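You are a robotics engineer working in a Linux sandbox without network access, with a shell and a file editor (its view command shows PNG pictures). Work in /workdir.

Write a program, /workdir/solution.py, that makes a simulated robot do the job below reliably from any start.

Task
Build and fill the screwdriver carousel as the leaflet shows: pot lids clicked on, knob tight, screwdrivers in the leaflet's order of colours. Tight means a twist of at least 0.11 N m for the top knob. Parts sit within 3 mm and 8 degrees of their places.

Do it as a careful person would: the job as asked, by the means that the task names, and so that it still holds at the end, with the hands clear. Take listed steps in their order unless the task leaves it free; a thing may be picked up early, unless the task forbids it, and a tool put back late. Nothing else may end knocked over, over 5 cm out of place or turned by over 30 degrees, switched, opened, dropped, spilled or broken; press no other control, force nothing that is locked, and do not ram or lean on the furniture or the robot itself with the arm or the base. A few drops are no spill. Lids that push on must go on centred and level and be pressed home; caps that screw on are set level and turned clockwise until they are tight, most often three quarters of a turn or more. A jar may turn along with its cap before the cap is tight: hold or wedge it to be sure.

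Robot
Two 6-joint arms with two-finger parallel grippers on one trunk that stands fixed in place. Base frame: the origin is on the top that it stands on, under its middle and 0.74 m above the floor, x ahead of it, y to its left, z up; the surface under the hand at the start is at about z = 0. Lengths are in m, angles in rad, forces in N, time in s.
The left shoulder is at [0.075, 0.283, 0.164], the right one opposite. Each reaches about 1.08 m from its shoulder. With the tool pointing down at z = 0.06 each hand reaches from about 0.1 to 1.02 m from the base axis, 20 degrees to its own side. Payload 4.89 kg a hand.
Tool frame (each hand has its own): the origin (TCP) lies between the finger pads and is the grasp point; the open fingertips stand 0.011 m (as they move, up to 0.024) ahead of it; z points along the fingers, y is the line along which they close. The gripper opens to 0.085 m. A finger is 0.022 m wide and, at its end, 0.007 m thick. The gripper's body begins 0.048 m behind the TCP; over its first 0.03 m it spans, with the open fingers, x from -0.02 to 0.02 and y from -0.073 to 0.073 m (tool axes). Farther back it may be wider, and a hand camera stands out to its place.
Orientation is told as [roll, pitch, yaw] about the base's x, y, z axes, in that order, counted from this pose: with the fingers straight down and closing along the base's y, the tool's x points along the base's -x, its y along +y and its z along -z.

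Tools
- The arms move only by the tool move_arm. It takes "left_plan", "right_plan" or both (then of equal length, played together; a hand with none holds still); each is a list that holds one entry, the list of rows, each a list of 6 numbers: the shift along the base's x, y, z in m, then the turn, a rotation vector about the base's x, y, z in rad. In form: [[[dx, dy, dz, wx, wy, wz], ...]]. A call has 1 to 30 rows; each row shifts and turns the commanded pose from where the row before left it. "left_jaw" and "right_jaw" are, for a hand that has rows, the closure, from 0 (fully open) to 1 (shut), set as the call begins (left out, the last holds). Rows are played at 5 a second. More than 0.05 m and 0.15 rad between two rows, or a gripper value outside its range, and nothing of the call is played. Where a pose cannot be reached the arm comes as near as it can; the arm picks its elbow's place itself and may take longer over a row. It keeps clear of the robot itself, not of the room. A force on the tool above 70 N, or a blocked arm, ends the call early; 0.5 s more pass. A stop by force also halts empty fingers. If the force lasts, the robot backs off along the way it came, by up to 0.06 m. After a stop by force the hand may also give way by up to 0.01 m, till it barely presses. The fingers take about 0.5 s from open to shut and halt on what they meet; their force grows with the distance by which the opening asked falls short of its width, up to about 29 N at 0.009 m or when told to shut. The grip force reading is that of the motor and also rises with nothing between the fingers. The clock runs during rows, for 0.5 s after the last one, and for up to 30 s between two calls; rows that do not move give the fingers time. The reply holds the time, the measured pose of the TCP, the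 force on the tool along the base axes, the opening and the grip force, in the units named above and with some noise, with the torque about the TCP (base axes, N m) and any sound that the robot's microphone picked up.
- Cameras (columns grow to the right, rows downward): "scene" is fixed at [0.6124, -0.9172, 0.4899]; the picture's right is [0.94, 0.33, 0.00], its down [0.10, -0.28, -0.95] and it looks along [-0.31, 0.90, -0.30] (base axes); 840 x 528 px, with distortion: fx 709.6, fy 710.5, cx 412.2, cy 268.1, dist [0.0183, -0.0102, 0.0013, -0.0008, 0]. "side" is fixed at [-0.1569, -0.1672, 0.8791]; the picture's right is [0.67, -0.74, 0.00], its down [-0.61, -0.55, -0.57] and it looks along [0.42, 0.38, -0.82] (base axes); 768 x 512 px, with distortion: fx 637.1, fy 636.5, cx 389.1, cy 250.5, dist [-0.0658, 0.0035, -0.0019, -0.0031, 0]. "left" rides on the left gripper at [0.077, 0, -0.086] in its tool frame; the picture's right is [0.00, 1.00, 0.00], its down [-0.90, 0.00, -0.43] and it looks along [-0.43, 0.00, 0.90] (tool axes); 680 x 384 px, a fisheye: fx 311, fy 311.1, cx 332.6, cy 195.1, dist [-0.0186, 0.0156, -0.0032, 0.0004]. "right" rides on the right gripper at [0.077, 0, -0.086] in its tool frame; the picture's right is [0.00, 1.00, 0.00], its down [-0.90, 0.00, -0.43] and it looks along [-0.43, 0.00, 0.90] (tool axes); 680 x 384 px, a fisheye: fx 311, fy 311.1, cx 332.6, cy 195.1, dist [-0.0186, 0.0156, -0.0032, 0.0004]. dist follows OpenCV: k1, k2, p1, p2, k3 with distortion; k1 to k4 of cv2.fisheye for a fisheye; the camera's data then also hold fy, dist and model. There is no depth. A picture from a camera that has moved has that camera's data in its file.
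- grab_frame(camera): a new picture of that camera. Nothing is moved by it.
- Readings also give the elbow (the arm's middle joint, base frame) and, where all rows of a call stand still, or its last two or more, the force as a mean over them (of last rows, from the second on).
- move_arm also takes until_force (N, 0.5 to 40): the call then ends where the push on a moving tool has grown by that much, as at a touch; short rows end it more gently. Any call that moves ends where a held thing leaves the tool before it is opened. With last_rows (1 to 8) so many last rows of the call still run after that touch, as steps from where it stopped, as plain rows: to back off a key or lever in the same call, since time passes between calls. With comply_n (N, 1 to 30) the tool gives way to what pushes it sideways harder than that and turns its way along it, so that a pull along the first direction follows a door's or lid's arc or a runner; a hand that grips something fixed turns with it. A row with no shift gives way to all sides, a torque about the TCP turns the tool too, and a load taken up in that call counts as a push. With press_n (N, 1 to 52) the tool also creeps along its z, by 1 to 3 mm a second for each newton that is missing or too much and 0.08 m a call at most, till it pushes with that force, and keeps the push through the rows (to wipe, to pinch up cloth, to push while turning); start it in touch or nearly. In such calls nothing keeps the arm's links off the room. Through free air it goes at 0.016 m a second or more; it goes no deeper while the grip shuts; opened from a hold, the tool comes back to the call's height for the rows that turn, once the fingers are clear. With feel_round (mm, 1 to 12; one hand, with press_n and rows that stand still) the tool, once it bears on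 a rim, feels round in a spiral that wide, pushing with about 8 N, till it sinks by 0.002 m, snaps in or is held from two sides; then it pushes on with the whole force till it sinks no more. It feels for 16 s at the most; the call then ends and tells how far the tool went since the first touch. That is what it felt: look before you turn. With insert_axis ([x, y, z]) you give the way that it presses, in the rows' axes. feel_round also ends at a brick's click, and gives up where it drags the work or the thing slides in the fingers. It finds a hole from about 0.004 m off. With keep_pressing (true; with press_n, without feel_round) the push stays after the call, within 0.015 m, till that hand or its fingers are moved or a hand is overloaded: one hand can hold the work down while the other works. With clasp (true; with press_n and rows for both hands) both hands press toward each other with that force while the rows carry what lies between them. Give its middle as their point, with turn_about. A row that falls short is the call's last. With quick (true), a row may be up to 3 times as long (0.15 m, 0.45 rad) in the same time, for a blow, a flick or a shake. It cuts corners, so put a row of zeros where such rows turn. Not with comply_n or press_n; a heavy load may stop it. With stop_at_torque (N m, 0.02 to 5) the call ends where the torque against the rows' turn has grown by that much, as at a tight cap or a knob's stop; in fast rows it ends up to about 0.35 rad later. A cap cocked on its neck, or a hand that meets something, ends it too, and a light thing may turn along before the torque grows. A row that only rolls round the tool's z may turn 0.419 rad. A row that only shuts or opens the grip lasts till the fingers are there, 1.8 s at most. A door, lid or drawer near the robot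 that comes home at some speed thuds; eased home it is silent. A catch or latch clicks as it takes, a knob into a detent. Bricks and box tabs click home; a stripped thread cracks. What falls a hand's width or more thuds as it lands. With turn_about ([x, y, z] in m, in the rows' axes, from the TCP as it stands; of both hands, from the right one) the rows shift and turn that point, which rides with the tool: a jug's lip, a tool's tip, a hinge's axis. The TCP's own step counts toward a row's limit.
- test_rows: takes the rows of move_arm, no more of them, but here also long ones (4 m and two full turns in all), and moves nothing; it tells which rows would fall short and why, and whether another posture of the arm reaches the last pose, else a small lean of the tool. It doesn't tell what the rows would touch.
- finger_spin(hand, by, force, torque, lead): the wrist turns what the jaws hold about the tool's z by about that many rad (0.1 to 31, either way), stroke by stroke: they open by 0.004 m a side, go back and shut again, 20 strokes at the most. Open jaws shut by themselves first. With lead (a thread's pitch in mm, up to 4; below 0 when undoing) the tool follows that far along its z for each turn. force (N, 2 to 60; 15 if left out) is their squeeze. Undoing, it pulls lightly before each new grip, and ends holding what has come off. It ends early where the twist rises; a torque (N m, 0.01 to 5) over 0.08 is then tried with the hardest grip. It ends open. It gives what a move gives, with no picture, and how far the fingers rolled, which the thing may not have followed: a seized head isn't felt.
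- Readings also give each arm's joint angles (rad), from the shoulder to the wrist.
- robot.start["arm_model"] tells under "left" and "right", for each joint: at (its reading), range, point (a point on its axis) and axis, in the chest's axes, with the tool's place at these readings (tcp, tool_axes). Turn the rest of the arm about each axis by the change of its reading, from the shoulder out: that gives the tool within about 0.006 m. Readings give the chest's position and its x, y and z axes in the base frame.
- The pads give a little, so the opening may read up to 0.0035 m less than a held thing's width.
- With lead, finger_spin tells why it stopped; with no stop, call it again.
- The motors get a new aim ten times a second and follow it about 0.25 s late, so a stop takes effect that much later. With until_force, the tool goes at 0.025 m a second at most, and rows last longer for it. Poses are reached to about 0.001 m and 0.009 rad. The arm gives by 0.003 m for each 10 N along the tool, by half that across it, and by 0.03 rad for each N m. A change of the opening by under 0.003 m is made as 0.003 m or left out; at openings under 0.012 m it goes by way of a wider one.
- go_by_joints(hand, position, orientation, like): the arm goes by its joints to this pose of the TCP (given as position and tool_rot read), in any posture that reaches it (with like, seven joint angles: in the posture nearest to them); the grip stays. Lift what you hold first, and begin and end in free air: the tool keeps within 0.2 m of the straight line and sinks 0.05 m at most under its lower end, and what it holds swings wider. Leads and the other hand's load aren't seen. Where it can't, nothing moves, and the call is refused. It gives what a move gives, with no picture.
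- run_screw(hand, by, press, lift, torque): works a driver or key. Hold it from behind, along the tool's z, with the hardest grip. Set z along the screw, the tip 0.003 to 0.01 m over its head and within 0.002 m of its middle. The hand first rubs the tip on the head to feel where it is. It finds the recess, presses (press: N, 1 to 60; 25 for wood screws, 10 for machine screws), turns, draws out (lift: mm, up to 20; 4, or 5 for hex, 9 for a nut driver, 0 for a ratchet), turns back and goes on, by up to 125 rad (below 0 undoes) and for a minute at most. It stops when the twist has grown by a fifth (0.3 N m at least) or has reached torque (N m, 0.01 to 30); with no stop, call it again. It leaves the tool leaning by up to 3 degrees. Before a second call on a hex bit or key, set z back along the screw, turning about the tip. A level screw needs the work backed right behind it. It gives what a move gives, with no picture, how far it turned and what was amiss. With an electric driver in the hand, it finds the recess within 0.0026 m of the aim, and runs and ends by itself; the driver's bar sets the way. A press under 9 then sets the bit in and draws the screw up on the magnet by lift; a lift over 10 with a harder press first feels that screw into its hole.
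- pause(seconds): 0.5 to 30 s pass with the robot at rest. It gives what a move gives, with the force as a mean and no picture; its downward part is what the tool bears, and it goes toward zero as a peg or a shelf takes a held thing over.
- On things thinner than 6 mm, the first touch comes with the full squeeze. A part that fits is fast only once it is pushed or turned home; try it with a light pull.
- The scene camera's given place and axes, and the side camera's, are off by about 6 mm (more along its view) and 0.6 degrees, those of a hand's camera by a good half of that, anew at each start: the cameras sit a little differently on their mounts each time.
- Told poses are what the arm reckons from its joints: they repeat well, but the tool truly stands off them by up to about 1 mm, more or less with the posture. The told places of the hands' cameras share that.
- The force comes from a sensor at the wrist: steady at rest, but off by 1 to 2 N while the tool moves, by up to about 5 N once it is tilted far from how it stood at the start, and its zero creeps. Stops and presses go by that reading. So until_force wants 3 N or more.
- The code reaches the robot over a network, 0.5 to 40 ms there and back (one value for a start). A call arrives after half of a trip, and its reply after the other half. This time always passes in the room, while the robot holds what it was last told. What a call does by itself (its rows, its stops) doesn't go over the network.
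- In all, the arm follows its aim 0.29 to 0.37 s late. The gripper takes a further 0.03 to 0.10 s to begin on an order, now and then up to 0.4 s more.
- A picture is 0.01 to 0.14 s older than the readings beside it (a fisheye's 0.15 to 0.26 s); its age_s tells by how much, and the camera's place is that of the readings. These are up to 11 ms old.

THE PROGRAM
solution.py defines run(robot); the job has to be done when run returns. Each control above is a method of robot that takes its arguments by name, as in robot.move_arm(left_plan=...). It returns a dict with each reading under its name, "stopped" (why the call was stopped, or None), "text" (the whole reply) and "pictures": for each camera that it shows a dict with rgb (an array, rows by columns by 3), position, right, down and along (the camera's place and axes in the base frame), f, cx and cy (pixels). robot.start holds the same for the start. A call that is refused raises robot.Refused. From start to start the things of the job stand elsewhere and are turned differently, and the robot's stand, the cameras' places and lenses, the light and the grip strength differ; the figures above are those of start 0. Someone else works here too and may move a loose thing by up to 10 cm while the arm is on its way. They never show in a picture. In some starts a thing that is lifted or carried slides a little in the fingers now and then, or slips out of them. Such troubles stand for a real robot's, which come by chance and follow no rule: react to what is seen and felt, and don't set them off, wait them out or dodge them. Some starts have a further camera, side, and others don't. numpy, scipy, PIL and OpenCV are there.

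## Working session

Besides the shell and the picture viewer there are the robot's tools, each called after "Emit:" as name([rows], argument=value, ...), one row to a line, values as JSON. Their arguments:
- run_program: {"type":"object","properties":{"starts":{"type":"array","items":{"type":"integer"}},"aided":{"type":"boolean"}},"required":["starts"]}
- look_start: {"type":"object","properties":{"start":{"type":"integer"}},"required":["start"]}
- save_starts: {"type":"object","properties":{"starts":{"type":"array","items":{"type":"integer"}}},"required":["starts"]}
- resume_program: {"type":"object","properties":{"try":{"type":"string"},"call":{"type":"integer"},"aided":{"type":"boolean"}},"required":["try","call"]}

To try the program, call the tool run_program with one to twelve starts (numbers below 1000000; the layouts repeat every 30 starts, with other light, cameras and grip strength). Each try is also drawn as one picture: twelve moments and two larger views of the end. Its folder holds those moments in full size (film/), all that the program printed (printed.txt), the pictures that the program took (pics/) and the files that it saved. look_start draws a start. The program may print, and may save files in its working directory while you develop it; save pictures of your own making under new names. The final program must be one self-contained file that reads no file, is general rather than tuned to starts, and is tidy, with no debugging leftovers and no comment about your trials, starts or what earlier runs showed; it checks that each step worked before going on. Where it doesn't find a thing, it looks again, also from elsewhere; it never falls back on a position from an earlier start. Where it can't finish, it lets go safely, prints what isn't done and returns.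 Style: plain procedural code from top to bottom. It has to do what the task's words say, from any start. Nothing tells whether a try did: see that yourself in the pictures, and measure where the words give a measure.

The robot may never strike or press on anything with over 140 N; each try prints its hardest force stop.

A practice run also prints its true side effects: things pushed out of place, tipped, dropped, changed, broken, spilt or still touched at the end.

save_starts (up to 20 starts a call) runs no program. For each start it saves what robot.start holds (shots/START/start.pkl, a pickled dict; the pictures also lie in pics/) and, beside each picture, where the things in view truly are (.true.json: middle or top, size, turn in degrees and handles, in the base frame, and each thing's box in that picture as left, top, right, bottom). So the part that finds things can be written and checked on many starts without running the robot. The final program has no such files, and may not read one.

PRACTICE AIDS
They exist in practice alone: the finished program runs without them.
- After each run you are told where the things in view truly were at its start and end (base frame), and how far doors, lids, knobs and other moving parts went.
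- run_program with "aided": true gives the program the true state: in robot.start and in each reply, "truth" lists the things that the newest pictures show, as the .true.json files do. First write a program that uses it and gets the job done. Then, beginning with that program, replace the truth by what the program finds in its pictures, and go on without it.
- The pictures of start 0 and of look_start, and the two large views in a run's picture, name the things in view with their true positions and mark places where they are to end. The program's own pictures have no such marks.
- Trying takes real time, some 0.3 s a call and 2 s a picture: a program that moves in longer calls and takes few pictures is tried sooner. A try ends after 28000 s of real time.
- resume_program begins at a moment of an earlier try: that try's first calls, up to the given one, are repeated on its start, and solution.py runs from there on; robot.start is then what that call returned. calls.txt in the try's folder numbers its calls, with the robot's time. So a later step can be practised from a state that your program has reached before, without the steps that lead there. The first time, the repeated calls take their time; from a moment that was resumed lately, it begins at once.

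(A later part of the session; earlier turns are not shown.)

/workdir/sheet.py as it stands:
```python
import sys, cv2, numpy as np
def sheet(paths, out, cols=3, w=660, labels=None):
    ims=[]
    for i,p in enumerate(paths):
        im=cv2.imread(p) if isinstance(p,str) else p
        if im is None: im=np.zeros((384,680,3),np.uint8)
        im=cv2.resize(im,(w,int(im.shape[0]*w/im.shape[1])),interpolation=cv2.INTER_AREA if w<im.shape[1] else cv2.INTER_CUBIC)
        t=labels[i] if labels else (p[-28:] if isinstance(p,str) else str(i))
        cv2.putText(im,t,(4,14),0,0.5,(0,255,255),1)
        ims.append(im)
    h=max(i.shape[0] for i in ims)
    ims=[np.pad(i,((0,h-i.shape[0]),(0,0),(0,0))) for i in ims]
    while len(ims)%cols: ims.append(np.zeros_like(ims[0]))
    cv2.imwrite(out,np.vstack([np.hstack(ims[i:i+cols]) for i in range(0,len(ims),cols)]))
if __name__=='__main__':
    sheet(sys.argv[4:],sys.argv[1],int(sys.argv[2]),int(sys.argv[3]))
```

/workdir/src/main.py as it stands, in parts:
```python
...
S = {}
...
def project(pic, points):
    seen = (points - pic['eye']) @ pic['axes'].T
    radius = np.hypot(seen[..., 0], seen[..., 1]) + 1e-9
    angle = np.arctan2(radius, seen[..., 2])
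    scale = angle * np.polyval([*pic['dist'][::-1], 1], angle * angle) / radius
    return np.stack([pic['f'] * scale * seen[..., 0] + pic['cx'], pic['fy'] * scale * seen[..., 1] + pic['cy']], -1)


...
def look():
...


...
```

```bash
    half, tip = pic['width'] / 2, fingertip(pic['width'])
    pad = [(12.5, half + y, tip + z) for y in (-1.5, 15) for z in (2, -40)]
    links = [(21, half - 1.5, tip - 37), (21, half + 26, tip - 37), (21, 75, -50), (21, 75, -70), (21, 4, -50)]
    for side in (-1, 1):
        for corners in (pad, links):
            points = np.array([(x * face, y * side, z) for x, y, z in corners for face in (-1, 1)])
            outline = project(pic, pic['tcp'] + points @ pic['tool'].T)
            cv2.fillConvexPoly(mask, cv2.convexHull(outline.round().astype(np.int32)), 0)
    return mask


def look():
    pic = dict(S['robot'].grab_frame(camera='right')['pictures']['right'],
               width=S['width'], tcp=S['tcp'], tool=S['axes'], paints={})
    left, _, right = np.linalg.svd([pic['right'], pic['down'], pic['along']])
    pic['told'] = 1000 * np.array(pic['position']), left @ right
    remount(pic, S['mount'])
    pic['clear'] = unhidden(pic)
    image = cv2.GaussianBlur(pic['rgb'].astype(np.float32), (0, 0), .7)
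    table = project(pic, grid(WORK_MIDDLE, 230, 10))
    pic['image'] = image / np.median(sample(image, table)[sample(pic['clear'], table) > .99], 0)
    return pic


def likeness(pic, paint):
    """How much each pixel looks like a paint, from 0 to 1."""
    if paint not in pic['paints']:
        hue, span, pale, rich, dim, bright = PAINTS[paint]
        h, s, v = cv2.split(cv2.cvtColor(pic['image'] / np.float32([.91, .98, 1.11]), cv2.COLOR_RGB2HSV))
        margins = [(span - abs(wrap(h - hue))) / 6, (s - pale) / .06, (rich - s) / .06, (v - dim) / .15, (bright - v) / .15]
        pic['paints'][paint] = np.clip(np.minimum.reduce(margins) + .5, 0, 1)
    return pic['paints'][paint]


def spot(pics, kind, middle, half, avoid=()):
    """The upright part's likeliest place within a square, by its colours, and a score of about 0 to 1."""
    signs = PARTS[kind]['signs']
    rim = max(sign[2] for sign in signs)
    step = 4 if rim > 50 else 1.5
    places = grid(middle, half + rim, step)
    scores = np.ones((len(pics),) + places.shape[:2], np.float32)
    for height, inner, outer, paint, wanted in signs:
        radius = np.linalg.norm(grid(0, outer, step), axis=2)
        ring = np.float32((radius >= inner) & (radius <= outer))
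        ring /= ring.sum()
        for score, pic in zip(scores, pics):
            pixels = project(pic, places + height * UP)
            clear, match = sample(pic['clear'], pixels), sample(likeness(pic, paint), pixels)
            share = cv2.filter2D(clear * (match if wanted else 1 - match), -1, ring)
            score *= np.maximum(share / np.maximum(cv2.filter2D(clear, -1, ring), .7) - .2, 0) / .8
    score = np.sort(scores, 0)[-3:].mean(0) * (np.abs(places - middle).max(2) <= half)
    for x, y, radius in avoid:
        score[np.hypot(places[..., 0] - x, places[..., 1] - y) < radius] = 0
    best = np.unravel_index(score.argmax(), score.shape)
    return places[best], score[best]


def trace(pic, kind, place, axes, reach):
    """Search the part's outlines for edges, so many pixels to either side.

    Returns the outline points in the part's frame, the edges' pixels and normals, and how many points are in view.
    """
    found, visible = [], 0
    steps = np.arange(-reach - 1.5, reach + 1.6, .5)
    for paint, circles in PARTS[kind]['rims']:
        count = int(np.clip(circles[0][0] * 3, 36, 120))
        each = np.arange(count)
        points = np.array([radius * unit(each * 360 / count) + height * UP for radius, height in circles])
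        pixels = project(pic, place + points @ axes.T)
        normals = (np.roll(pixels[0], 1, 0) - np.roll(pixels[0], -1, 0))[:, ::-1] * [1, -1]
        normals /= np.linalg.norm(normals, axis=1, keepdims=True)
        normals *= np.sign(((pixels[0] - pixels[0].mean(0)) * normals).sum())
        outermost = (pixels * normals).sum(2).argmax(0)
        points, pixels = points[outermost, each], pixels[outermost, each]
        lines = pixels[:, None] + steps[:, None] * normals[:, None]
        colours = sample(pic['image'], lines)
        contrast = np.linalg.norm(colours[:, 4:] - colours[:, :-4], axis=2)
        inside = sample(likeness(pic, paint), lines[:, 3:-3] - 2.5 * normals[:, None]) if paint else 1
        peaks = (contrast[:, 1:-1] >= contrast[:, :-2]) & (contrast[:, 1:-1] >= contrast[:, 2:])
        strength = contrast[:, 1:-1] * peaks * (.1 + inside)
        best = strength.argmax(1)
        before, at, after = (contrast[each, best + shift] for shift in range(3))
        offsets = steps[best + 3] + .25 * np.clip((before - after) / (before - 2 * at + after - 1e-9), -1, 1)
        clear = sample(pic['clear'], lines).min(1) > .99
        keep = clear & (strength[each, best] > .12)
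        visible += clear.sum()
        found.append((points[keep], (pixels + offsets[:, None] * normals)[keep], normals[keep]))
    return [np.concatenate(column) for column in zip(*found)] + [visible]


def misfit(pic, edges, place, axes):
    points, pixels, normals, _ = edges
    return ((project(pic, place + points @ axes.T) - pixels) * normals).sum(1)


def fit(pic, kind, pose, spread, reach):
    """Fit pose(values) to the part's edges; the values start at zero and have the given spread.

    Returns the values and the share of the visible outline that fits.
    """
    values = np.zeros(len(spread))
    for pixels in (reach, max(reach // 2, 2), 2):
        edges = trace(pic, kind, *pose(values), pixels)
        if len(edges[0]) < 8:
            return values, 0
        values = least_squares(lambda v: np.r_[misfit(pic, edges, *pose(v)), .3 * v / spread], values,
                               loss='cauchy', f_scale=pixels / 4, max_nfev=15).x
    return values, (abs(misfit(pic, edges, *pose(values))) < 1).sum() / max(edges[3], 20)


def measure(pic, kind, place):
    """The exact place of an upright part that stands within a few mm of the given one, or None."""
    distance = np.linalg.norm(place + PARTS[kind]['bodies'][0][1] * UP - pic['eye'])
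    shift, share = fit(pic, kind, lambda v: (place + level(v, 0), np.eye(3)), [10, 10], round(3 * pic['f'] / distance) + 1)
    return place + level(shift, 0) if share > .35 else None


def pattern_turn(pic, centre, orbit, radii, count, cap):
    """The turn of so many equal circles that lie evenly round a centre, by the contrast across them."""
    turns = np.arange(0, 360, .25)
    middles, ring = centre + orbit * unit(turns)[:, None], unit(np.arange(0, 360, 7.5))
    score = 0
    for radius in radii:
        inner, outer = (project(pic, middles + (radius + side) * ring) for side in (-.7, .7))
        contrast = np.linalg.norm(sample(pic['image'], inner) - sample(pic['image'], outer), axis=2)
        score += (np.minimum(contrast, cap) * sample(pic['clear'], inner) * sample(pic['clear'], outer)).mean(1)
    return turns[score.reshape(count, -1).sum(0).argmax()]


def painted(pic, paint, point, radius):
    """The share of a small level patch that shows a paint."""
    return sample(likeness(pic, paint), project(pic, grid(point, radius, radius / 3))).mean()


def calibrate(pics, places):
    """Find how the camera sits on the hand from the big round parts' rims in many pictures."""
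    kinds = list(places)
    values = np.r_[S['mount'], np.ravel([places[kind][:2] for kind in kinds])]
    weights = np.r_[3 * [1 / 4], 3 * [1 / .4], 2 * len(kinds) * [0]]

    def errors(trial):
        for pic in pics:
            remount(pic, trial)
        centres = trial[6:].reshape(-1, 2)
        return np.concatenate([misfit(pic, edges, level(centres[index], 0), np.eye(3))
                               for pic, index, edges in sightings] + [trial * weights])

    for reach in (8, 5, 3, 2, 2):
        sightings = [(pic, index, trace(pic, kinds[index], level(centre, 0), np.eye(3), reach))
                     for pic in pics for index, centre in enumerate(values[6:].reshape(-1, 2))
                     if apart(pic['eye'], centre) < 220]
        values = least_squares(errors, values, loss='cauchy', f_scale=reach / 5, max_nfev=10).x
        residual = np.median(abs(errors(values)))
    S['mount'] = values[:6]
    for pic in pics:
        pic['clear'] = unhidden(pic)
    return level(values[6:], 0), residual


# ---------------------------------------------------------------- finding

def view_from(eye, heading, tilt):
    """Take a picture with the camera at this point, or as near to it as the arm reaches."""
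    axes = lean(heading, tilt)
    tcp = eye - axes @ [77, 0, -86]
    while wrist(tcp, axes)[2] < 0:
        tcp = tcp + 10 * unit(bearing_of(S['shoulder'] - tcp))
    if abs(heading - S['heading']) + abs(tilt - S['tilt']) > 3 or S['aim'][2] < clear_height():
        travel(tcp, heading, tilt, None if S['hold'] else 85)
    else:
        move(tcp)
    return look()


def survey(heading, tilt):
    """Pictures of the whole work area from above."""
    eyes = [(430, -40), (170, -40), (170, 110), (430, 110), (430, 260), (200, 260), (240, 400), (420, 400)]
    return [view_from(level(eye, 360), heading, tilt) for eye in eyes]


def footprints(thing):
    """Circles in which a thing cannot stand, because another or the robot is there."""
    others = [(*other['place'][:2], PARTS[other['kind']]['bodies'][0][0] + 4)
              for other in S['loose'] if other is not thing and other['place'] is not None]
    return others + [(*S['centre'][:2], 75)] + [(x, y, radius + 10) for x, y, radius, _ in S['fixed']]


def find(pics, thing, middle, half, least):
    """Look for a thing on the table and note its place; tell whether it was found."""
    place, score = spot(pics, thing['kind'], level(middle, PARTS[thing['kind']].get('rest', 0)), half, footprints(thing))
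    if score > least:
        thing['place'] = place
        if thing['kind'] in COLOURS:
            S['block'][thing['kind']] = place
    return score > least


def search(thing):
    """Look for a thing that is not at its place: round where it last was, then everywhere from three sides."""
    if thing['place'] is not None:
        last, thing['place'] = thing['place'], None
        eyes = [.75 * last + .25 * WORK_MIDDLE + 70 * unit(angle) for angle in (0, 120, 240)]
        if find([view_from(level(eye, 360), -80, -15) for eye in eyes], thing, last, 140, .45):
            return
    for heading, tilt in ((-80, -15), (70, 0), (170, -10)):
        if find(survey(heading, tilt), thing, WORK_MIDDLE, 360, .3):
            return
    raise LookupError('it was not found')


def refresh(pic):
    """Follow the loose things that have left their places; tell whether any has."""
    moved = False
    for thing in S['loose']:
        if thing['place'] is not None and apart(thing['place'], pic['tcp']) < 200:
            if spot([pic], thing['kind'], thing['place'], 6)[1] < .2:
                moved |= find([pic], thing, thing['place'], 120, .65)
    return moved


def map_surroundings(pics):
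    """Posts (x, y, radius, height) for all that is neither bare table nor a part; wide things count as tall."""
    places = grid(WORK_MIDDLE, 450, 10)
    bare, views = 0, 0
    for pic in pics:
        pixels = project(pic, places)
        seen = sample(pic['clear'], pixels) * (np.linalg.norm(places - pic['eye'], axis=2) < 1.8 * pic['eye'][2])
        bare, views = bare + seen * sample(likeness(pic, 'table'), pixels), views + seen
    taken = bare < .4 * views
    for x, y, radius in footprints(None) + [(*place[:2], 45) for place in S['block'].values()]:
        taken &= np.hypot(places[..., 0] - x, places[..., 1] - y) > radius + 15
    depth = 10 * cv2.distanceTransform(taken.astype(np.uint8), cv2.DIST_L2, 3)
    near_edge = taken & (depth < 80)
    return np.c_[places[near_edge][:, :2], np.full(near_edge.sum(), 5), 5 * depth[near_edge] - 25]


def get_bearings():
    """Survey the table, calibrate the camera round the foot, and find the parts."""
    pics = []
    for heading, tilt in ((-80, -15), (70, 0), (170, -10)):
        pics += survey(heading, tilt)
        robot_itself = [(x, y, radius + 60) for x, y, radius, _ in S['fixed']]
        spots = {kind: spot(pics, kind, WORK_MIDDLE, 360, robot_itself) for kind in ('foot', 'turntable', 'disc')}
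        if spots['foot'][1] < .4:
            continue
        S['centre'] = spots['foot'][0]
        for angle in (-60, 30, 120, 210):
            pics.append(view_from(S['centre'] - 35 * unit(angle) + 262 * UP, angle, 0))
        S['centre'], residual = calibrate(pics, {kind: place for kind, (place, score) in spots.items() if score > .4})
        if residual < .5:
            break
    else:
        raise RuntimeError('the foot was not found')
    for kind in ['turntable', 'disc'] + COLOURS + ['column'] + 3 * ['pot'] + 3 * ['lid'] + ['bearing', 'knob']:
        S['loose'].append({'kind': kind, 'place': None})
        find(pics, S['loose'][-1], WORK_MIDDLE, 360, .25)
    S['surroundings'] = map_surroundings(pics)


def see_carousel(pic):
    """Measure where the carousel stands, by its uppermost round plate, and how that plate is turned."""
    kind = next(kind for kind in ('disc', 'turntable', 'foot') if kind in S['done'] + ['foot'])
    expected = level(S['centre'], PARTS[kind]['seat'])
    place = measure(pic, kind, expected)
    if place is None:
        place, score = spot([pic], kind, expected, 130)
        place = measure(pic, kind, place) if score > .15 else None
    if place is None:
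        return False
    S['centre'] = level(place, 0)
    if kind == 'turntable':
        turn = pattern_turn(pic, place + 8 * UP, 44, (14.7, 17.2), 3, .15)
        S['turn'] += wrap(turn - S['turn'], 120)
    if kind == 'disc':
        turn = pattern_turn(pic, place + 8 * UP, 45, (4.5,), 8, .3)
        S['turn'] += wrap(turn - S['turn'], 45)
    return True


def view_carousel():
    """Look at the carousel from above, from other sides and from higher up if need be."""
    for attempt in range(6):
        heading = S['heading'] if attempt == 0 else 110 * (attempt % 3) - 40
        tilt = S['tilt'] if attempt == 0 else (S['hold'] or {'tilt': 0})['tilt']
        ahead = (55 - 2 * tilt) * unit(heading)
        travel(level(S['centre'] + ahead, clear_height() + 15 * attempt), heading, tilt)
        pic = look()
        if see_carousel(pic):
            return pic
    raise RuntimeError('the carousel was not seen')


# ---------------------------------------------------------------- planning

def hand_spheres(width):
    """The hand as spheres (x, y, z, radius) in the tool's frame."""
    half, tip = width / 2, fingertip(width)
    finger = [(x, half + 6.5, tip - back, 6.5) for x in (-5, 5) for back in (6, 18, 30)]
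    finger += [(x, y, z, 10) for x in (-8, 8)
               for y, z in ((half + 10, -20), (half + 26, -33), (half / 2 + 45, -52), (59, -72))]
    finger += [(0, 25, -68, 20)]
    body = [(0, 0, -68, 20), (0, 0, -125, 38), (0, 0, -170, 38), (-44, 0, -100, 15), (55, 0, -110, 14), (85, 0, -105, 22)]
    return np.array(finger + [(x, -y, z, radius) for x, y, z, radius in finger] + body)


def socket(kind, index):
    """Where a part belongs in the carousel; the index counts the seats or the holes."""
    place = level(S['centre'], PARTS[kind]['seat'])
    if kind in ('pot', 'lid'):
        return place + 44 * unit(S['turn'] + 120 * index)
    if kind in COLOURS:
        return place + 45 * unit(S['turn'] + 45 * index)
    return place


def posts(skip=None):
    """The parts, the screwdrivers' block and the robot's own bases as posts (x, y, radius, height)."""
    standing = [(thing['kind'], thing['place']) for thing in S['loose'] if thing is not skip and thing['place'] is not None]
    standing += [(kind, socket(kind, S['done'][:step].count(kind) if kind not in COLOURS else COLOURS.index(kind)))
                 for step, kind in enumerate(S['done'])] + [('foot', S['centre'])]
    parts = [(*place[:2], radius, place[2] + height) for kind, place in standing for radius, height in PARTS[kind]['bodies']]
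    return np.array(parts + [(*place[:2], 31, 44) for place in S['block'].values()] + S['fixed'])


def gaps(spheres, cylinders):
    """For each post, the gap to the nearest sphere."""
    out = np.linalg.norm(spheres[:, None, :2] - cylinders[:, :2], axis=2) - cylinders[:, 2]
    above = spheres[:, None, 2] - cylinders[:, 3]
    distance = np.hypot(np.maximum(out, 0), np.maximum(above, 0)) + np.minimum(np.maximum(out, above), 0)
    return (distance - spheres[:, None, 3]).min(0)


def plan(place, offsets, width, top, skip=None, liked=None):
    """Choose the heading and tilt with most room for the hand at a place and on the way up to a height.

    offsets gives, for each tilt on offer, the way from the TCP to the place in the tool's frame.
    """
    hand, known = hand_spheres(width), posts(skip)
    vague = S['surroundings'][np.linalg.norm(S['surroundings'][:, :2] - place[:2], axis=1) < 200]
    liked = wrist(place, DOWN)[1] if liked is None else liked
    choices = []
    for tilt, offset in offsets.items():
        for heading in range(-100, 245, 5):
            axes = lean(heading, tilt)
            tcp = place - axes @ offset
            cost = .4 * tilt + .03 * abs(wrap(heading - liked))
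            cost += 300 * sum(abs(heading - a) < 25 and tilt == b for a, b in S['failed'])
            for pose in (tcp, level(tcp, top), level(S['centre'], top)):
                housings, swing, spare = wrist(pose, axes)
                cost += 200 * max(-spare, 0) + 200 * max(abs(heading - swing) - 163, 0)
                spheres = np.r_[np.c_[pose + hand[:, :3] @ axes.T, hand[:, 3]], np.c_[housings, 3 * [60]]]
                cost += (np.maximum(10 - gaps(spheres, known), 0) ** 2).sum()
                if pose is tcp:
                    cost += 1.5 * max(10 - gaps(spheres, vague).min(initial=10), 0)
            choices.append((cost, heading, tilt))
    return min(choices)[1:]


def grip_offset(kind, tilt):
    """The way from the TCP to a part's place, in the tool's frame, for a grip at this tilt."""
    part, slope = PARTS[kind], np.radians(tilt)
    height = part['low'] + fingertip(part['width']) * np.cos(slope) + 11 * np.sin(slope)
    return lean(0, tilt).T @ [12 * np.sin(slope), 0, -height]


# ---------------------------------------------------------------- handling

def holding(kind):
    return abs(S['width'] - PARTS[kind]['width'] + 1) < 3.5 and S['reply']['right_grip_force'] > 5


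def pick(thing):
    """Find a thing, grip it and lift it clear."""
    kind, part = thing['kind'], PARTS[thing['kind']]
    opening = part['width'] + 11
    # Parts that go far down the spindle are held aslant, so that the palm passes the spindle's top.
    tilts = [28] if kind in ('bearing', 'turntable') else [0, 10, 20, 30]
    offsets = {tilt: grip_offset(kind, tilt) for tilt in tilts}
    if thing['place'] is None:
        search(thing)
    top = max(clear_height(), part['low'] + 155)
    heading, tilt = plan(thing['place'], offsets, opening, top, thing)
    way = lean(heading, tilt) @ offsets[tilt]
    S['failed'].append((heading, tilt))
    travel(level(thing['place'] - way, clear_height()), heading, tilt, opening)
    if refresh(look()):
        S['failed'].pop()
        raise RuntimeError('something was moved')
    hover = thing['place'] - way + (part['bodies'][-1][1] - part['low'] + 20) * UP
    if not sink(hover[2]):
        raise RuntimeError('something is in the way')
    pic = look()
    place, score = spot([pic], kind, thing['place'], 9)
    place = measure(pic, kind, place if score > .2 else thing['place'])
    if place is None:
        search(thing)
        raise RuntimeError('it was not at its place')
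    thing['place'] = place
    move(level(place - way, hover[2]))
    if not sink((place - way)[2]) and S['tcp'][2] > (place - way)[2] + 3:
        raise RuntimeError('the fingers met something')
    move(level(S['aim'], max(S['aim'][2], S['tcp'][2])))
    set_jaws(0)
    if not holding(kind):
        set_jaws(opening)
        raise RuntimeError('the grip missed')
    offset = S['axes'].T @ (place - S['tcp']) * [1, 0, 1]
    S['hold'] = {'kind': kind, 'offset': offset, 'tilt': tilt}
    S['hold']['seen'] = in_hand(look())
    S['failed'].clear()
    rise(top)
    move(level(S['centre'], clear_height()))


def in_hand(pic):
    """How the held part seems shifted (tool axes) and pitched against the noted hold."""
    hold = S['hold']
    upright = lean(0, hold['tilt']).T

    def pose(values):
        pitch = Rotation.from_euler('y', values[3], degrees=True).as_matrix()
        return pic['tcp'] + pic['tool'] @ (pitch @ hold['offset'] + values[:3]), pic['tool'] @ pitch @ upright

    return fit(pic, hold['kind'], pose, [3, 1, 3, 3], 8)


def target_of(kind):
    return socket(kind, COLOURS.index(kind) if kind in COLOURS else S['done'].count(kind))


def put(thing):
    """Carry the held part to the carousel, feel it into its seat and let go."""
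    kind, part, hold = thing['kind'], PARTS[thing['kind']], S['hold']
    opening = part['width'] + 9
    if kind == COLOURS[0]:
        S['turn'] = 135 + wrap(S['turn'] - 135, 45)
    inward = bearing_of(S['centre'] - target_of(kind)) if kind in ['pot', 'lid'] + COLOURS else None
    heading, tilt = plan(target_of(kind), {hold['tilt']: hold['offset']}, opening, clear_height(), thing, inward)
    travel(level(S['centre'], clear_height()), heading, tilt)
    pic = view_carousel()
    way = lean(heading, tilt) @ hold['offset']
    target = target_of(kind)
    travel(level(target - way, clear_height()), heading, tilt)
    if kind in ('pot', 'lid'):
        sink(part['entry'] + 45 - way[2])
        pic = look()
        see_carousel(pic)
        target = target_of(kind)
        if kind == 'lid':
            pot = measure(pic, 'pot', level(target, PARTS['pot']['seat']))
            if pot is None:
                raise RuntimeError('the pot was not seen')
            target = level(pot, part['seat'])
    in_hand(pic)
    move(level(target - way, S['aim'][2]))
    sink(part['entry'] + 8 - way[2])
    for nudge in [np.zeros(3)] + [1.3 * unit(heading + angle) for angle in (0, 180, 90, 270)]:
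        move(level(target - way + nudge, part['entry'] + 3 - way[2]))
        sink(part['seat'] - 4 - way[2])
        if S['tcp'][2] + way[2] < part['seat'] + 2:
            break
        move(level(S['aim'], part['entry'] + 3 - way[2]))
    else:
        raise RuntimeError('it did not go into its seat')
    if not holding(kind):
        raise RuntimeError('it slipped')
    move(level(S['aim'], S['tcp'][2]))
    set_jaws(opening)
    S['hold'] = None
    return target


def press_lid(place):
    """Press the lid home with the shut fingertips, harder step by step until it snaps."""
    top = place[2] + 9 + fingertip(0)
    rise(top + 10)
    if S['tilt'] != 0:
        heading, _ = plan(place, {0: np.array([0, 0, top - place[2]])}, 0, clear_height(), liked=bearing_of(S['centre'] - place))
        travel(level(place, clear_height()), heading, 0)
    move(level(place, top + 10), width=0)
    set_jaws(0)
    sink(top - 5)
    while not S['snapped'] and S['force'][2] < 50 and S['aim'][2] > top - 30:
        move(S['aim'] - 2 * UP)
    move(level(S['aim'], top + 10), step=5)
    if not S['snapped']:
        raise LookupError('the lid did not click')


def tighten_knob(place):
    """Spin the knob down its thread, then turn it on in small steps until the wrist feels enough twist."""
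    way = -grip_offset('knob', 0)[2] * UP
    if S['tilt'] != 0:
        travel(level(place, clear_height() + 10), 60, 0)
        sink((place - way)[2])
    for _ in range(4):
        record(S['robot'].finger_spin(hand='right', by=20, force=20, torque=.15, lead=.8))
        take_aim()
        if S['reply']['stopped']:
            break
    move(level(place, S['aim'][2]), 90, 0)
    set_jaws(0)
    free = S['reply']['right_wrist_torque'][2]
    for _ in range(30):
        move(S['aim'], S['heading'] - 2)
        if S['reply']['right_wrist_torque'][2] - free > .17:
            set_jaws(40)
            return
    set_jaws(40)
    raise LookupError('the knob did not get tight')


def build_step(kind):
    """Put one part in its place, trying again after any trouble."""
    thing = next(thing for thing in S['loose'] if thing['kind'] == kind)
    S['failed'].clear()
    for _ in range(8):
        try:
            if S['hold'] and not holding(kind):
                S['hold'] = None
            if not S['hold']:
                pick(thing)
            S['snapped'] = False
            place = put(thing)
            break
        except RuntimeError as trouble:
            reason = trouble
    else:
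        raise LookupError(reason)
    S['loose'] = [other for other in S['loose'] if other is not thing]
    if kind == 'lid':
        press_lid(place)
    if kind == 'knob':
        tighten_knob(place)
    S['done'].append(kind)
    pic = view_carousel()
    measure(pic, kind, place)


def run(robot):
    chest = np.array(robot.start['chest position'])
    left, right = (1000 * (chest + robot.start['arm_model'][hand]['point'][0]) for hand in ('left', 'right'))
    S.update(robot=robot, shoulder=right, mount=np.zeros(6), centre=WORK_MIDDLE, turn=0., hold=None, snapped=False,
             loose=[], done=[], failed=[], block={},
             fixed=[(left[0], left[1], 78, 240), (0, 0, 66, 110), (0, 0, 30, 900)])
    record(robot.start)
    take_aim()
    try:
        park_left_arm()
        get_bearings()
        for kind in STEPS:
            build_step(kind)
    except (RuntimeError, LookupError, robot.Refused) as trouble:
        print('Not done: %s (%s).' % (', '.join(STEPS[len(S['done']):]), trouble))
    rise(260)
E
cat > src/tail.py <<'E'


# ======== development tail ========
import pickle as _pk, time as _tm, traceback as _tb
np.set_printoptions(precision=1, suppress=True, linewidth=220)
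_L = open('log.txt', 'a'); _D = {'pics': [], 'n': 0, 'calls': 0, 'truth': {}}
def _log(*a): print(*a, file=_L, flush=True)
_NAMES = {'foot': 'carousel foot', 'turntable': 'lower turntable', 'disc': 'holder disc', 'bearing': 'thrust bearing', 'pot': 'screw pot', 'column': 'column', 'lid': 'lid', 'knob': 'knob'}
def _true(kind, place):
    name = _NAMES.get(kind, kind + ' screwdriver')
    c = [t for t in _D.get('last', []) if name in t['name'] and not (kind == 'pot' and 'lid' in t['name'])]
    if not c: return None
    t = min(c, key=lambda t: apart(np.array(t['centre']) * 1e3, place))
    return t
def _terr(kind, place):
    t = _true(kind, place)
    if t is None: return ''
    return 'ERR %s z0 %.0f tilt %s yaw %s' % (place[:2] - np.array(t['centre'][:2]) * 1e3, t['foot_top_z'][0] * 1e3, t.get('tilt'), t.get('yaw'))
def _wrap(name, after):
    f = globals()[name]
    def g(*a, **k):
        try: r = f(*a, **k)
        except Exception as e:
            if name in ('pick', 'put', 'search', 'press_lid', 'tighten_knob', 'get_bearings'): _log('!!', name, type(e).__name__, str(e)[:200])
            if not isinstance(e, (RuntimeError, LookupError)) or isinstance(e, (KeyError, IndexError)): _log(_tb.format_exc())
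            raise
        after(r, *a, **k); return r
    globals()[name] = g
def _rec(r, reply):
    _D['calls'] += 1
    ex = [l for l in reply['text'].split('\n') if l.startswith(('heard', 'fingers rolled', 'strokes'))]
    st = (reply['stopped'] or '')
    if ex or (st and "row's line" not in st): _log('   *', ex, st[:160])
def _mv(r, to, heading=None, tilt=None, width=None, step=40, touch=None):
    _log('   mv c%d t%.0f' % (_D['calls'] + _D['n'] - 1, S['reply']['t']), np.array(to), 'h%.0f/%.0f' % (S['heading'], S['tilt']), 'd', S['tcp'] - to, 'F', S['force'], 'Tz', S['reply']['right_wrist_torque'][2], 'w%.1f' % S['width'], '' if r else 'TOUCH')
_look0 = look
def look():
    rb = S['robot']; g = rb.grab_frame
    class P:
        def grab_frame(self, **k):
            r = g(**k); _D['last'] = r.get('truth') or []
            if isinstance(_D['last'], dict): _D['last'] = _D['last'].get('things', [])
            return r
    S['robot'] = P()
    try: pic = _look0()
    finally: S['robot'] = rb
    pic['n'] = _D['n']; _D['n'] += 1
    _D['pics'].append(dict({k: pic[k] for k in ('width', 'tcp', 'tool', 'told', 'f', 'fy', 'cx', 'cy', 'dist', 'n')}, png=cv2.imencode('.png', pic['rgb'])[1], mount=S['mount'], hold=S['hold'] and dict(S['hold']), centre=S['centre'], turn=S['turn'], done=list(S['done']), truth=_D['last'], loose=[dict(t) for t in S['loose']]))
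    _log('  pic', pic['n'])
    return pic
_fit0 = fit
def fit(*a):
    r = _fit0(*a); _D['share'] = r[1]; return r
_wrap('record', _rec); _wrap('move', _mv)
_wrap('set_jaws', lambda r, w: _log('   jaws', w, '->%.1f' % S['width'], S['reply']['right_grip_force'], S['tcp'], 'F', S['force']))
_wrap('measure', lambda r, pic, kind, place: _log('  measure', kind, place, '->', r if r is None else r - place, 'share %.2f' % _D['share'], '' if r is None else _terr(kind, r)))
_wrap('in_hand', lambda r, pic: _log('  inhand', S['hold']['kind'], r[0], 'share %.2f' % r[1], _terr(S['hold']['kind'], pic['tcp'] + pic['tool'] @ S['hold']['offset'])))
_wrap('see_carousel', lambda r, pic: _log('  carousel', r, S['centre'], 'turn %.2f' % S['turn']))
_wrap('calibrate', lambda r, *a: _log('  calib', S['mount'][:3], (S['mount'][3:] * 100).round(), r))
_spot0 = spot
def spot(*a):
    r = _spot0(*a); _D['score'] = r[1]; return r
_wrap('find', lambda r, pics, thing, middle, half, least: _log('  find', thing['kind'], r, thing['place'], '%.2f' % _D['score'], len(pics)))
def _plan(r, place, offsets, width, top, skip=None, liked=None):
    axes = lean(*r); tcp = place - axes @ offsets[r[1]]; hand = hand_spheres(width)
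    sp = np.r_[np.c_[tcp + hand[:, :3] @ axes.T, hand[:, 3]], np.c_[wrist(tcp, axes)[0], 3 * [60]]]
    P = posts(skip); g = gaps(sp, P); o = g.argsort()[:2]
    _log('  plan', place, r, 'gaps', [(round(g[i]), P[i].round().astype(int).tolist()) for i in o].__repr__().replace('np.', ''), 'vague %.0f' % gaps(sp, S['surroundings']).min(), 'spare %.0f' % wrist(level(tcp, top), axes)[2])
_wrap('plan', _plan)
for _n in ('pick', 'put', 'search', 'press_lid', 'tighten_knob', 'get_bearings'):
    _wrap(_n, lambda r, *a, _n=_n: _log(' ok', _n))
_step0 = build_step
def build_step(kind):
    _log('== STEP', kind, 't', S['reply']['t'], 'call', _D['calls'] + _D['n'] - 1); _step0(kind)
_run0 = run
def run(robot):
    t0 = _tm.time()
    try: _run0(robot)
    finally:
        _log('END', S['done'], 't', S['reply']['t'], 'real %.0f' % (_tm.time() - t0))
        _pk.dump(dict(pics=_D['pics'], S={k: v for k, v in S.items() if k not in ('robot', 'reply')}), open('dev.pkl', 'wb'))
E
cat src/main.py src/tail.py > solution.py; python3 -c "import solution"; grep -h "^move_arm" runs/013_start0/log.txt | cut -c1-150 | head -9
```

```text
move_arm  t 458.8 [284.2 111.5 147.2] [ 0.  -0.1 58.2] F [-0.2, -0.8, 0.2] T [0.08, -0.05, 0.22] w 0.028 29.2  
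move_arm  t 460.1 [284.2 111.5 147.2] [ 0.  -0.1 55.8] F [-0.3, -0.3, 0.4] T [0.01, -0.05, 0.21] w 0.028 28.8  
move_arm  t 461.4 [284.2 111.5 147.2] [ 0.  -0.1 53.6] F [-0.6, -0.3, 0.3] T [0.02, -0.1, 0.19] w 0.028 29.2  
move_arm  t 462.6 [284.2 111.6 147.2] [ 0.  -0.1 51.6] F [-0.1, -0.5, 0.3] T [0.06, -0.05, 0.31] w 0.028 29.1  
move_arm  t 463.9 [284.2 111.6 147.2] [ 0.  -0.1 48.9] F [0.1, 0.0, 0.3] T [-0.02, -0.01, 0.27] w 0.028 28.6  
move_arm  t 465.1 [284.2 111.6 147.2] [ 0.  -0.1 46.7] F [-0.5, -0.4, 0.1] T [0.02, -0.1, 0.25] w 0.0276 28.7  
move_arm  t 466.4 [284.2 111.6 147.2] [ 0.1 -0.1 44.6] F [-0.3, -0.3, 0.4] T [0.03, -0.06, 0.21] w 0.0276 28.6  
move_arm  t 467.6 [284.2 111.6 147.2] [ 0.1 -0.1 42.3] F [-0.5, -0.5, 0.4] T [0.06, -0.06, 0.27] w 0.0276 28.9  
move_arm  t 469.6 [285.1 112.1 146.1] [ 0.  -0.4 32.4] F [0.5, 0.7, 0.4] T [-0.03, -0.04, -0.18] w 0.0276 28.5 stopped in row 8 (right hand): the torq
```

Emit:
run_program(starts=[0], aided=true)

```text
start 0: the program ran to its end; ended at 448 s after 251 calls; force stops 0; side effects: car dish is still touched; picture: runs/014_start0/film.png
truly, at the start (base frame, m): carousel foot middle [0.284, 0.112, 0.066], turned -91.0 degrees; thrust bearing middle [0.257, 0.428, 0.005], turned -68.0 degrees; lower turntable middle [0.45, 0.08, 0.013], turned -98.0 degrees; screw pot middle [0.204, 0.001, 0.012], turned -152.0 degrees; screw pot middle [0.124, 0.148, 0.012], turned 164.0 degrees; screw pot middle [0.338, -0.02, 0.012], turned 102.0 degrees; column middle [0.395, 0.209, 0.025], turned -65.0 degrees; holder disc middle [0.416, 0.356, 0.01], turned 137.0 degrees; red screwdriver middle [0.236, 0.311, 0.06], turned -94.0 degrees; orange screwdriver middle [0.189, 0.272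, 0.06], turned -94.0 degrees; yellow screwdriver middle [0.229, 0.227, 0.06], turned -94.0 degrees; green screwdriver middle [0.195, 0.356, 0.06], turned -94.0 degrees; teal screwdriver middle [0.239, 0.352, 0.06], turned -94.0 degrees; blue screwdriver middle [0.192, 0.314, 0.06], turned -94.0 degrees; purple screwdriver middle [0.232, 0.269, 0.06], turned -94.0 degrees; pink screwdriver middle [0.185, 0.23, 0.06], turned -94.0 degrees
truly, at the end (base frame, m): carousel foot middle [0.284, 0.112, 0.066], turned -91.0 degrees; thrust bearing middle [0.284, 0.112, 0.017], turned -173.0 degrees; lower turntable middle [0.278, 0.113, 0.236], turned 23.0 degrees; screw pot middle [0.204, 0.001, 0.012], turned -152.0 degrees; screw pot middle [0.124, 0.148, 0.012], turned 164.0 degrees; screw pot middle [0.338, -0.02, 0.012], turned 102.0 degrees; column middle [0.395, 0.209, 0.025], turned -65.0 degrees; holder disc middle [0.416, 0.356, 0.01], turned 137.0 degrees; red screwdriver middle [0.236, 0.311, 0.06], turned -94.0 degrees; orange screwdriver middle [0.189, 0.272, 0.06], turned -94.0 degrees; yellow screwdriver middle [0.229, 0.227, 0.06], turned -94.0 degrees; green screwdriver middle [0.195, 0.356, 0.06], turned -94.0 degrees; teal screwdriver middle [0.239, 0.352, 0.06], turned -94.0 degrees; blue screwdriver middle [0.192, 0.314, 0.06], turned -94.0 degrees; purple screwdriver middle [0.232, 0.269, 0.06], turned -94.0 degrees; pink screwdriver middle [0.185, 0.23, 0.06], turned -94.0 degrees
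Not done: turntable, pot, pot, pot, lid, lid, lid, column, disc, knob, green, yellow, orange, red, pink, purple, blue, teal (the carousel was not seen).
```

```bash
cd /workdir; cut -c1-200 runs/014_start0/log.txt | head -130
```

```text
   mv c3 t13 [310. 190. 257.] h0/0 d [-0.2  0.6 -0.2] F [-0.2  0.2  0.3] Tz 0.0 w85.1 
   mv c4 t16 [310. 190. 257.] h-80/-15 d [0.6 0.2 0.2] F [-0.4  0.4  0. ] Tz 0.01 w85.1 
   mv c5 t19 [439.1 -91.3 257. ] h-80/-15 d [-0.3 -0.2 -0.2] F [-0.2 -0.3 -0.2] Tz 0.0 w85.1 
  pic 0
   mv c7 t22 [179.1 -91.3 257. ] h-80/-15 d [-0.1 -0.3 -0. ] F [-0.9  0.3 -0.3] Tz 0.01 w85.1 
  pic 1
   mv c9 t24 [179.1  58.7 257. ] h-80/-15 d [ 0.1  0.6 -0.1] F [-0.4  1.2 -0.2] Tz 0.01 w85.1 
  pic 2
   mv c11 t26 [439.1  58.7 257. ] h-80/-15 d [-0.4 -0.3 -0.1] F [-0.   0.1  0.2] Tz -0.01 w85.1 
  pic 3
   mv c13 t28 [439.1 208.7 257. ] h-80/-15 d [-0.5  0.2  0.1] F [-0.3  0.7 -0.2] Tz -0.01 w85.1 
  pic 4
   mv c15 t30 [209.1 208.7 257. ] h-80/-15 d [-0.3  0.1  0.2] F [-0.7  0.3 -0.3] Tz 0.01 w85.1 
  pic 5
   mv c17 t32 [249.1 348.7 257. ] h-80/-15 d [ 0.  -0.4 -0.4] F [-0.2  0.6  0.1] Tz -0.01 w85.1 
  pic 6
   mv c19 t34 [429.1 348.7 257. ] h-80/-15 d [-0.5 -0.6 -0.3] F [-0.1  0.4  0.1] Tz -0.01 w85.1 
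  pic 7
   mv c21 t38 [286. 114. 176.] h-80/-15 d [-0.6 -0.1  0.3] F [-0.5 -0.3 -0. ] Tz 0.02 w85.1 
   mv c22 t40 [286. 114. 176.] h-60/0 d [-0.3 -0.1 -0.1] F [-0.2 -0.1  0.3] Tz 0.01 w85.1 
   mv c23 t41 [307.   77.6 176. ] h-60/0 d [-0.1  0.5  0. ] F [ 0.1 -0.3 -0.2] Tz 0.01 w85.1 
  pic 8
   mv c25 t45 [286. 114. 176.] h30/0 d [-0.1  0.3 -0.2] F [ 0.2 -0.2  0.3] Tz 0.02 w85.1 
   mv c26 t46 [322.4 135.  176. ] h30/0 d [-0.3  0.5  0. ] F [0.1 0.3 0.4] Tz 0.01 w85.1 
  pic 9
   mv c28 t50 [286. 114. 176.] h120/0 d [-0.4  0.5  0. ] F [-0.   0.   0.1] Tz 0.01 w85.1 
   mv c29 t51 [265.  150.4 176. ] h120/0 d [0.4 0.5 0.3] F [-0.2  0.2  0.3] Tz 0.02 w85.1 
  pic 10
   mv c31 t55 [286. 114. 176.] h210/0 d [-0.3 -0.2 -0.1] F [-0.1  0.4  0.3] Tz 0.01 w85.1 
   mv c32 t57 [249.6  93.  176. ] h210/0 d [0.7 0.4 0.1] F [-0.3 -0.2 -0.1] Tz 0.01 w85.1 
  pic 11
  calib [0.4 1.5 5.6] [  2.   9. -18.] (array([283.9, 111.6,   0. ]), np.float64(0.1752149031891406))
  find turntable True [450.  78.   0.] 1.00 12
  find disc True [414. 358.   0.] 0.96 12
  find green True [194.5 355.    6. ] 0.73 12
  find yellow True [229. 226.   6.] 0.82 12
  find orange True [188.5 271.    6. ] 0.77 12
  find red True [236.5 308.5   6. ] 0.66 12
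  find pink True [185.5 229.    6. ] 0.88 12
  find purple True [232. 268.   6.] 0.85 12
  find blue True [191.5 313.    6. ] 0.65 12
  find teal True [239.5 353.5   6. ] 0.65 12
  find column True [394. 208.   0.] 0.86 12
  find pot True [203.5   1.    0. ] 0.97 12
  find pot True [122.5 148.    0. ] 0.90 12
  find pot True [337.  -21.5   0. ] 0.90 12
  find lid True [116.5  55.    0. ] 0.97 12
  find lid True [134.5   1.    0. ] 0.95 12
  find lid True [160.  -66.5   0. ] 0.84 12
  find bearing True [256. 427.   0.] 0.90 12
  find knob True [491.5 -45.5   0. ] 0.98 12
 ok get_bearings
== STEP bearing t 56.6 call 33
  plan [256. 427.   0.] (160, 28) gaps [(-2, [240, 354, 31, 44]), (5, [240, 354, 8, 114])] vague 55 spare 2
   mv c34 t79 [283.9 111.6 174. ] h160/28 d [0.2 0.1 0.2] F [-1.4  0.6 -0.1] Tz -0.02 w45.1 
   mv c35 t82 [261.3 425.1 174. ] h160/28 d [ 0.1 -0.1 -0.8] F [-1.1  0.8  0.2] Tz -0.04 w45.1 
  pic 12
  find disc False [414. 358.   0.] 0.15 1
  find orange False [188.5 271.    6. ] 0.03 1
  find bearing False [256. 427.   0.] 0.00 1
   mv c37 t88 [261.3 425.1  55. ] h160/28 d [ 0.5 -0.2  1.1] F [-1.1  0.1  0.1] Tz -0.01 w45.1 
  pic 13
  measure bearing [256. 427.   0.] -> [-0.7  1.1  0. ] share 0.90 ERR [-1.7  0.1] z0 0 tilt 0 yaw -68.0
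   mv c39 t89 [260.6 426.2  55. ] h160/28 d [0.3 0.4 1. ] F [-0.9 -0.2  0. ] Tz -0.06 w45.1 
   mv c40 t92 [260.7 426.3  27. ] h160/28 d [0.6 0.6 1. ] F [-1.  -0.1  0.1] Tz -0.05 w45.1 
   mv c41 t93 [260.9 426.5  28. ] h160/28 d [0.4 0.3 0.1] F [-1.1 -0.2  0.2] Tz -0.05 w45.1 
   jaws 0 ->33.9 28.8 [261.3 426.8  28.2] F [-1.1 -0.1  0.2]
  pic 14
  inhand bearing [ 0.2  1.1 -0.1 -0.5] share 0.37 ERR [-1.3  1. ] z0 0 tilt 0 yaw -68.0
   mv c44 t96 [261.  426.6  68. ] h160/28 d [-0.  -0.3 -0. ] F [-0.9  0.3 -0.8] Tz -0.02 w33.9 
   mv c45 t98 [261.  426.5 174. ] h160/28 d [0.3 0.2 0.3] F [-1.   0.  -0.5] Tz -0.05 w33.9 
   mv c46 t100 [283.9 111.6 174.2] h160/28 d [ 0.1 -0.9 -0.3] F [-1.4 -0.5 -0.9] Tz -0.02 w33.9 
 ok pick
  plan [283.9 111.6  12. ] (55, 28) gaps [(4, [284, 112, 5, 132]), (5, [284, 112, 70, 12])] vague -56 spare 395
   mv c47 t102 [284.  111.4 174.2] h160/28 d [ 0.1 -0.5 -0.3] F [-1.3  0.3 -0.7] Tz -0.02 w33.9 
   mv c48 t106 [283.9 111.6 174.2] h55/28 d [ 0.5 -0.5 -0.1] F [ 0.1 -0.2 -0.6] Tz 0.07 w33.9 
   mv c49 t107 [283.9 111.6 174.2] h55/28 d [ 0.5 -0.5 -0. ] F [-0.  -0.2 -0.7] Tz 0.06 w33.9 
   mv c50 t108 [284.1 111.5 174.2] h55/28 d [ 0.3 -0.4 -0. ] F [ 0.  -0.2 -0.7] Tz 0.07 w33.9 
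   mv c51 t109 [283.4 110.8 174.2] h55/28 d [ 0.  -0.1 -0.2] F [ 0.  -0.2 -0.6] Tz 0.05 w33.9 
  pic 15
  measure foot [283.9 111.6   0. ] -> [0.1 0.3 0. ] share 0.94 ERR [ 0. -0.] z0 0 tilt 0 yaw -91.0
  carousel True [284. 112.   0.] turn 0.00
   mv c53 t111 [283.4 110.8 174.2] h55/28 d [ 0.1 -0.1 -0.2] F [ 0.  -0.2 -0.5] Tz 0.05 w33.9 
   mv c54 t112 [280.6 107.1 174.2] h55/28 d [-0.  -0.2  0.1] F [ 0.3 -0.1 -0.5] Tz 0.06 w33.9 
  inhand bearing [ 1.2  0.8 -1.  -0.8] share 0.94 ERR [0.9 0.6] z0 146 tilt 0 yaw -173.0
   mv c55 t113 [280.6 107.1 174.2] h55/28 d [-0.  -0.2 -0. ] F [ 0.3 -0.1 -0.6] Tz 0.06 w33.9 
   mv c56 t115 [280.6 107.  168.2] h55/28 d [ 0.1 -0.   0.4] F [ 0.2  0.2 -0.4] Tz 0.04 w33.9 
   mv c57 t116 [280.6 107.1 163.2] h55/28 d [0.1 0.  0.1] F [ 0.2  0.  -0.7] Tz 0.05 w33.9 
   mv c58 t118 [280.6 107.1  36.2] h55/28 d [ 0.8  0.7 99.3] F [ 3.9  1.3 -1.1] Tz 0.07 w33.9 TOUCH
   mv c59 t119 [280.6 107.1 134. ] h55/28 d [0.9 0.7 0.8] F [3.6 1.4 0.3] Tz 0.08 w33.9 
   mv c60 t124 [280.6 107.1  36.2] h55/28 d [0.7 1.  3.8] F [ 2.1 -0.2  4.7] Tz 0.07 w33.9 TOUCH
   mv c61 t125 [280.6 107.1  38.5] h55/28 d [0.7 1.1 1.5] F [ 0.2 -0.2  2.6] Tz 0.07 w33.9 
   mv c62 t127 [280.6 107.1  40. ] h55/28 d [0.7 1.  0. ] F [ 0.3 -0.   0.6] Tz 0.07 w33.9 
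   jaws 43 ->42.7 0.0 [281.3 108.1  40. ] F [ 0.2 -0.2 -0.1]
 ok put
   mv c64 t130 [280.8 107.4  80. ] h55/28 d [0.6 0.6 0. ] F [ 0.1 -0.3 -0.4] Tz 0.05 w42.7 
   mv c65 t132 [281.  107.6 174. ] h55/28 d [0.4 0.1 0. ] F [ 0.  -0.5 -0.2] Tz 0.03 w42.7 
   mv c66 t133 [283.5 111.2 174. ] h55/28 d [-0.3  0.7 -0.3] F [ 0.1 -0.5 -0.4] Tz 0.07 w42.7 
  pic 16
  measure foot [284. 112.   0.] -> [-0.1  0.1  0. ] share 0.94 ERR [-0.1  0.1] z0 0 tilt 0 yaw -91.0
  carousel True [283.9 112.1   0. ] turn 0.00
  measure bearing [284. 112.  12.] -> [1.3 2.7 0. ] share 0.53 ERR [1.4 2.7] z0 12 tilt 0 yaw -173.0
== STEP turntable t 132.7 call 67
  plan [450.  78.   0.] (40, 28) gaps [(43, [337, -22, 14, 24]), (57, [284, 112, 70, 12])] vague -62 spare 343
   mv c68 t134 [283.4 111.4 174. ] h55/28 d [-0.2  0.5 -0.3] F [ 0.  -0.5 -0.4] Tz 0.06 w42.7 
   mv c69 t136 [283.9 112.1 174. ] h40/28 d [ 0.2  0.  -0.1] F [ 0.9 -0.6 -0.4] Tz 0.13 w38.8 
   mv c70 t138 [445.7  74.4 174. ] h40/28 d [-0.1  0.8  0.2] F [ 0.7 -0.1  0. ] Tz 0.06 w38.8 
  pic 17
  find pot False [337.  -21.5   0. ] 0.00 1
   mv c72 t143 [445.7  74.6  72.4] h40/28 d [0.3 0.1 1. ] F [ 0.5 -0.3 -0. ] Tz 0.11 w38.8 
  pic 18
  measure turntable [450.  82.   0.] -> [-0.1 -1.5  0. ] share 0.92 ERR [-0.1  0.5] z0 0 tilt 0 yaw -98.0
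   mv c74 t145 [445.6  76.9  72.4] h40/28 d [ 0.5 -0.   0.1] F [ 0.7 -0.5  0.1] Tz 0.12 w38.8 
   mv c75 t147 [445.8  76.9  35.4] h40/28 d [0.  0.1 0.6] F [ 0.6 -0.4  0.1] Tz 0.11 w38.8 
   mv c76 t148 [445.8  76.9  36. ] h40/28 d [0.  0.1 0.1] F [ 0.6 -0.4  0.1] Tz 0.12 w38.8 
   jaws 0 ->28.0 28.9 [445.7  77.   36.1] F [ 0.4 -0.3  0.3]
  pic 19
  inhand turntable [-0.5  0.5  0.1  0.3] share 0.89 ERR [ 0.8 -0.4] z0 0 tilt 0 yaw -98.0
   mv c79 t152 [445.8  77.   76. ] h40/28 d [-0.3 -0.1  0.1] F [ 0.2 -0.5 -0.8] Tz 0.07 w28.0 
   mv c80 t153 [445.7  76.9 174. ] h40/28 d [-0.3  0.3  0.6] F [ 0.4 -0.5 -0.7] Tz 0.08 w28.0 
   mv c81 t155 [283.9 112.1 182.1] h40/28 d [-0.1 -0.1 -0.2] F [ 0.3 -0.5 -0.7] Tz 0.11 w28.0 
 ok pick
  plan [283.9 112.1  21. ] (55, 28) gaps [(12, [284, 112, 5, 132]), (14, [284, 112, 17, 21])] vague -49 spare 391
   mv c82 t157 [283.9 112.1 182.1] h40/28 d [ 0.  -0.1 -0.2] F [ 0.8 -0.5 -0.6] Tz 0.11 w28.0 
   mv c83 t158 [283.9 112.1 182.1] h55/28 d [ 0.6 -0.4  0.2] F [ 0.1 -0.3 -1. ] Tz 0.09 w28.0 
   mv c84 t160 [283.9 112.1 182.1] h55/28 d [ 0.5 -0.4  0.2] F [ 0.3 -0.3 -0.9] Tz 0.07 w28.0 
   mv c85 t161 [283.4 111.3 182.1] h55/28 d [ 0.   0.5 -0.1] F [ 0.  -0.2 -1.2] Tz 0.06 w28.0 
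  pic 20
  measure foot [283.9 112.1   0. ] -> None share 0.00 
  carousel False [283.9 112.1   0. ] turn 0.00
```

```bash
cd /workdir; cat > dev.py <<'E'
import sys, pickle, glob; sys.path.insert(0,'src')
import main as M
from main import *
from sheet import sheet
np.set_printoptions(precision=2, suppress=True, linewidth=200)
def load(run):
    d=glob.glob(f'runs/{run}*')[0]; D=pickle.load(open(d+'/dev.pkl','rb')); S.clear(); S.update(D['S']); return D
def pic_of(D,n,mount=None):
    p=D['pics'][n]
    raw=dict(p,rgb=cv2.imdecode(p['png'],1),position=p['told'][0]/1000,right=p['told'][1][0],down=p['told'][1][1],along=p['told'][1][2])
    class R:
        def grab_frame(self,camera): return {'pictures':{'right':raw}}
    S.update(robot=R(),width=p['width'],tcp=p['tcp'],axes=p['tool'],mount=D['S']['mount'] if mount is None else mount,hold=p['hold'] and dict(p['hold']),centre=p['centre'],turn=p['turn'],done=list(p['done']),loose=[dict(t) for t in p['loose']])
    return M.look()
LAST=[]
_t=M.trace
def _trace(pic,kind,place,axes,reach):
    e=_t(pic,kind,place,axes,reach); LAST[:]=[(pic,e,place,axes)]; return e
M.trace=_trace
def draw(z=3,half=100,whole=False):
    pic,e,place,axes=LAST[0]
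    im=np.clip(pic['rgb'][:,:,::-1]*1.4*(0.75+0.25*pic['clear'][...,None]),0,255).astype(np.uint8)
    im=cv2.resize(im,None,fx=z,fy=z,interpolation=cv2.INTER_CUBIC)
    P=project(pic,place+e[0]@axes.T) if len(e[0]) else np.zeros((0,2))
    for a,b in zip(P,e[1]):
        cv2.circle(im,tuple(((a+.5)*z).astype(int)),1,(255,255,0),-1); cv2.circle(im,tuple(((b+.5)*z).astype(int)),1,(0,0,255),-1)
    if whole: return im
    c=(P.mean(0) if len(P) else project(pic,place))*z; h=int(half*z)
    return cv2.getRectSubPix(im,(2*h,2*h),tuple(map(float,c)))
def raw(pic): return np.clip(pic['rgb'][:,:,::-1]*1.3,0,255).astype(np.uint8)
def surroundings(k=0.8):
    im=np.zeros((int(900*k),int(900*k),3),np.uint8); f=lambda x,y:(int((x+140)*k),int((640-y)*k))
    for x,y,r,h in S['surroundings']: cv2.circle(im,f(x,y),int(4*k),(60,min(255,max(h,0)+50),60),-1)
    for x,y,r,h in posts(): cv2.circle(im,f(x,y),int(r*k),(255,255,255),1)
    return im
E
python3 - <<'E'
from dev import *
D=load('014'); ims=[]
p=pic_of(D,13); print(measure(p,'bearing',np.array([256,427,0.]))); ims.append(draw(4,60))
p=pic_of(D,14); print(in_hand(p)); ims.append(draw(4,60))
p=pic_of(D,15); print(in_hand(p)); ims.append(draw(4,60))
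p=pic_of(D,16); print(measure(p,'bearing',np.array([284,112,12.]))); ims.append(draw(4,60))
ims+=[raw(pic_of(D,12)),raw(pic_of(D,20)),raw(pic_of(D,5)),surroundings()]
sheet(ims,'v/a.png',4,480)
E
```

```text
[255.35 428.09   0.  ]
(array([ 0.17,  1.14, -0.13, -0.5 ]), np.float64(0.37142857142857144))
(array([ 1.23,  0.78, -1.04, -0.83]), np.float64(0.9428571428571428))
[285.38 114.69  12.  ]
```

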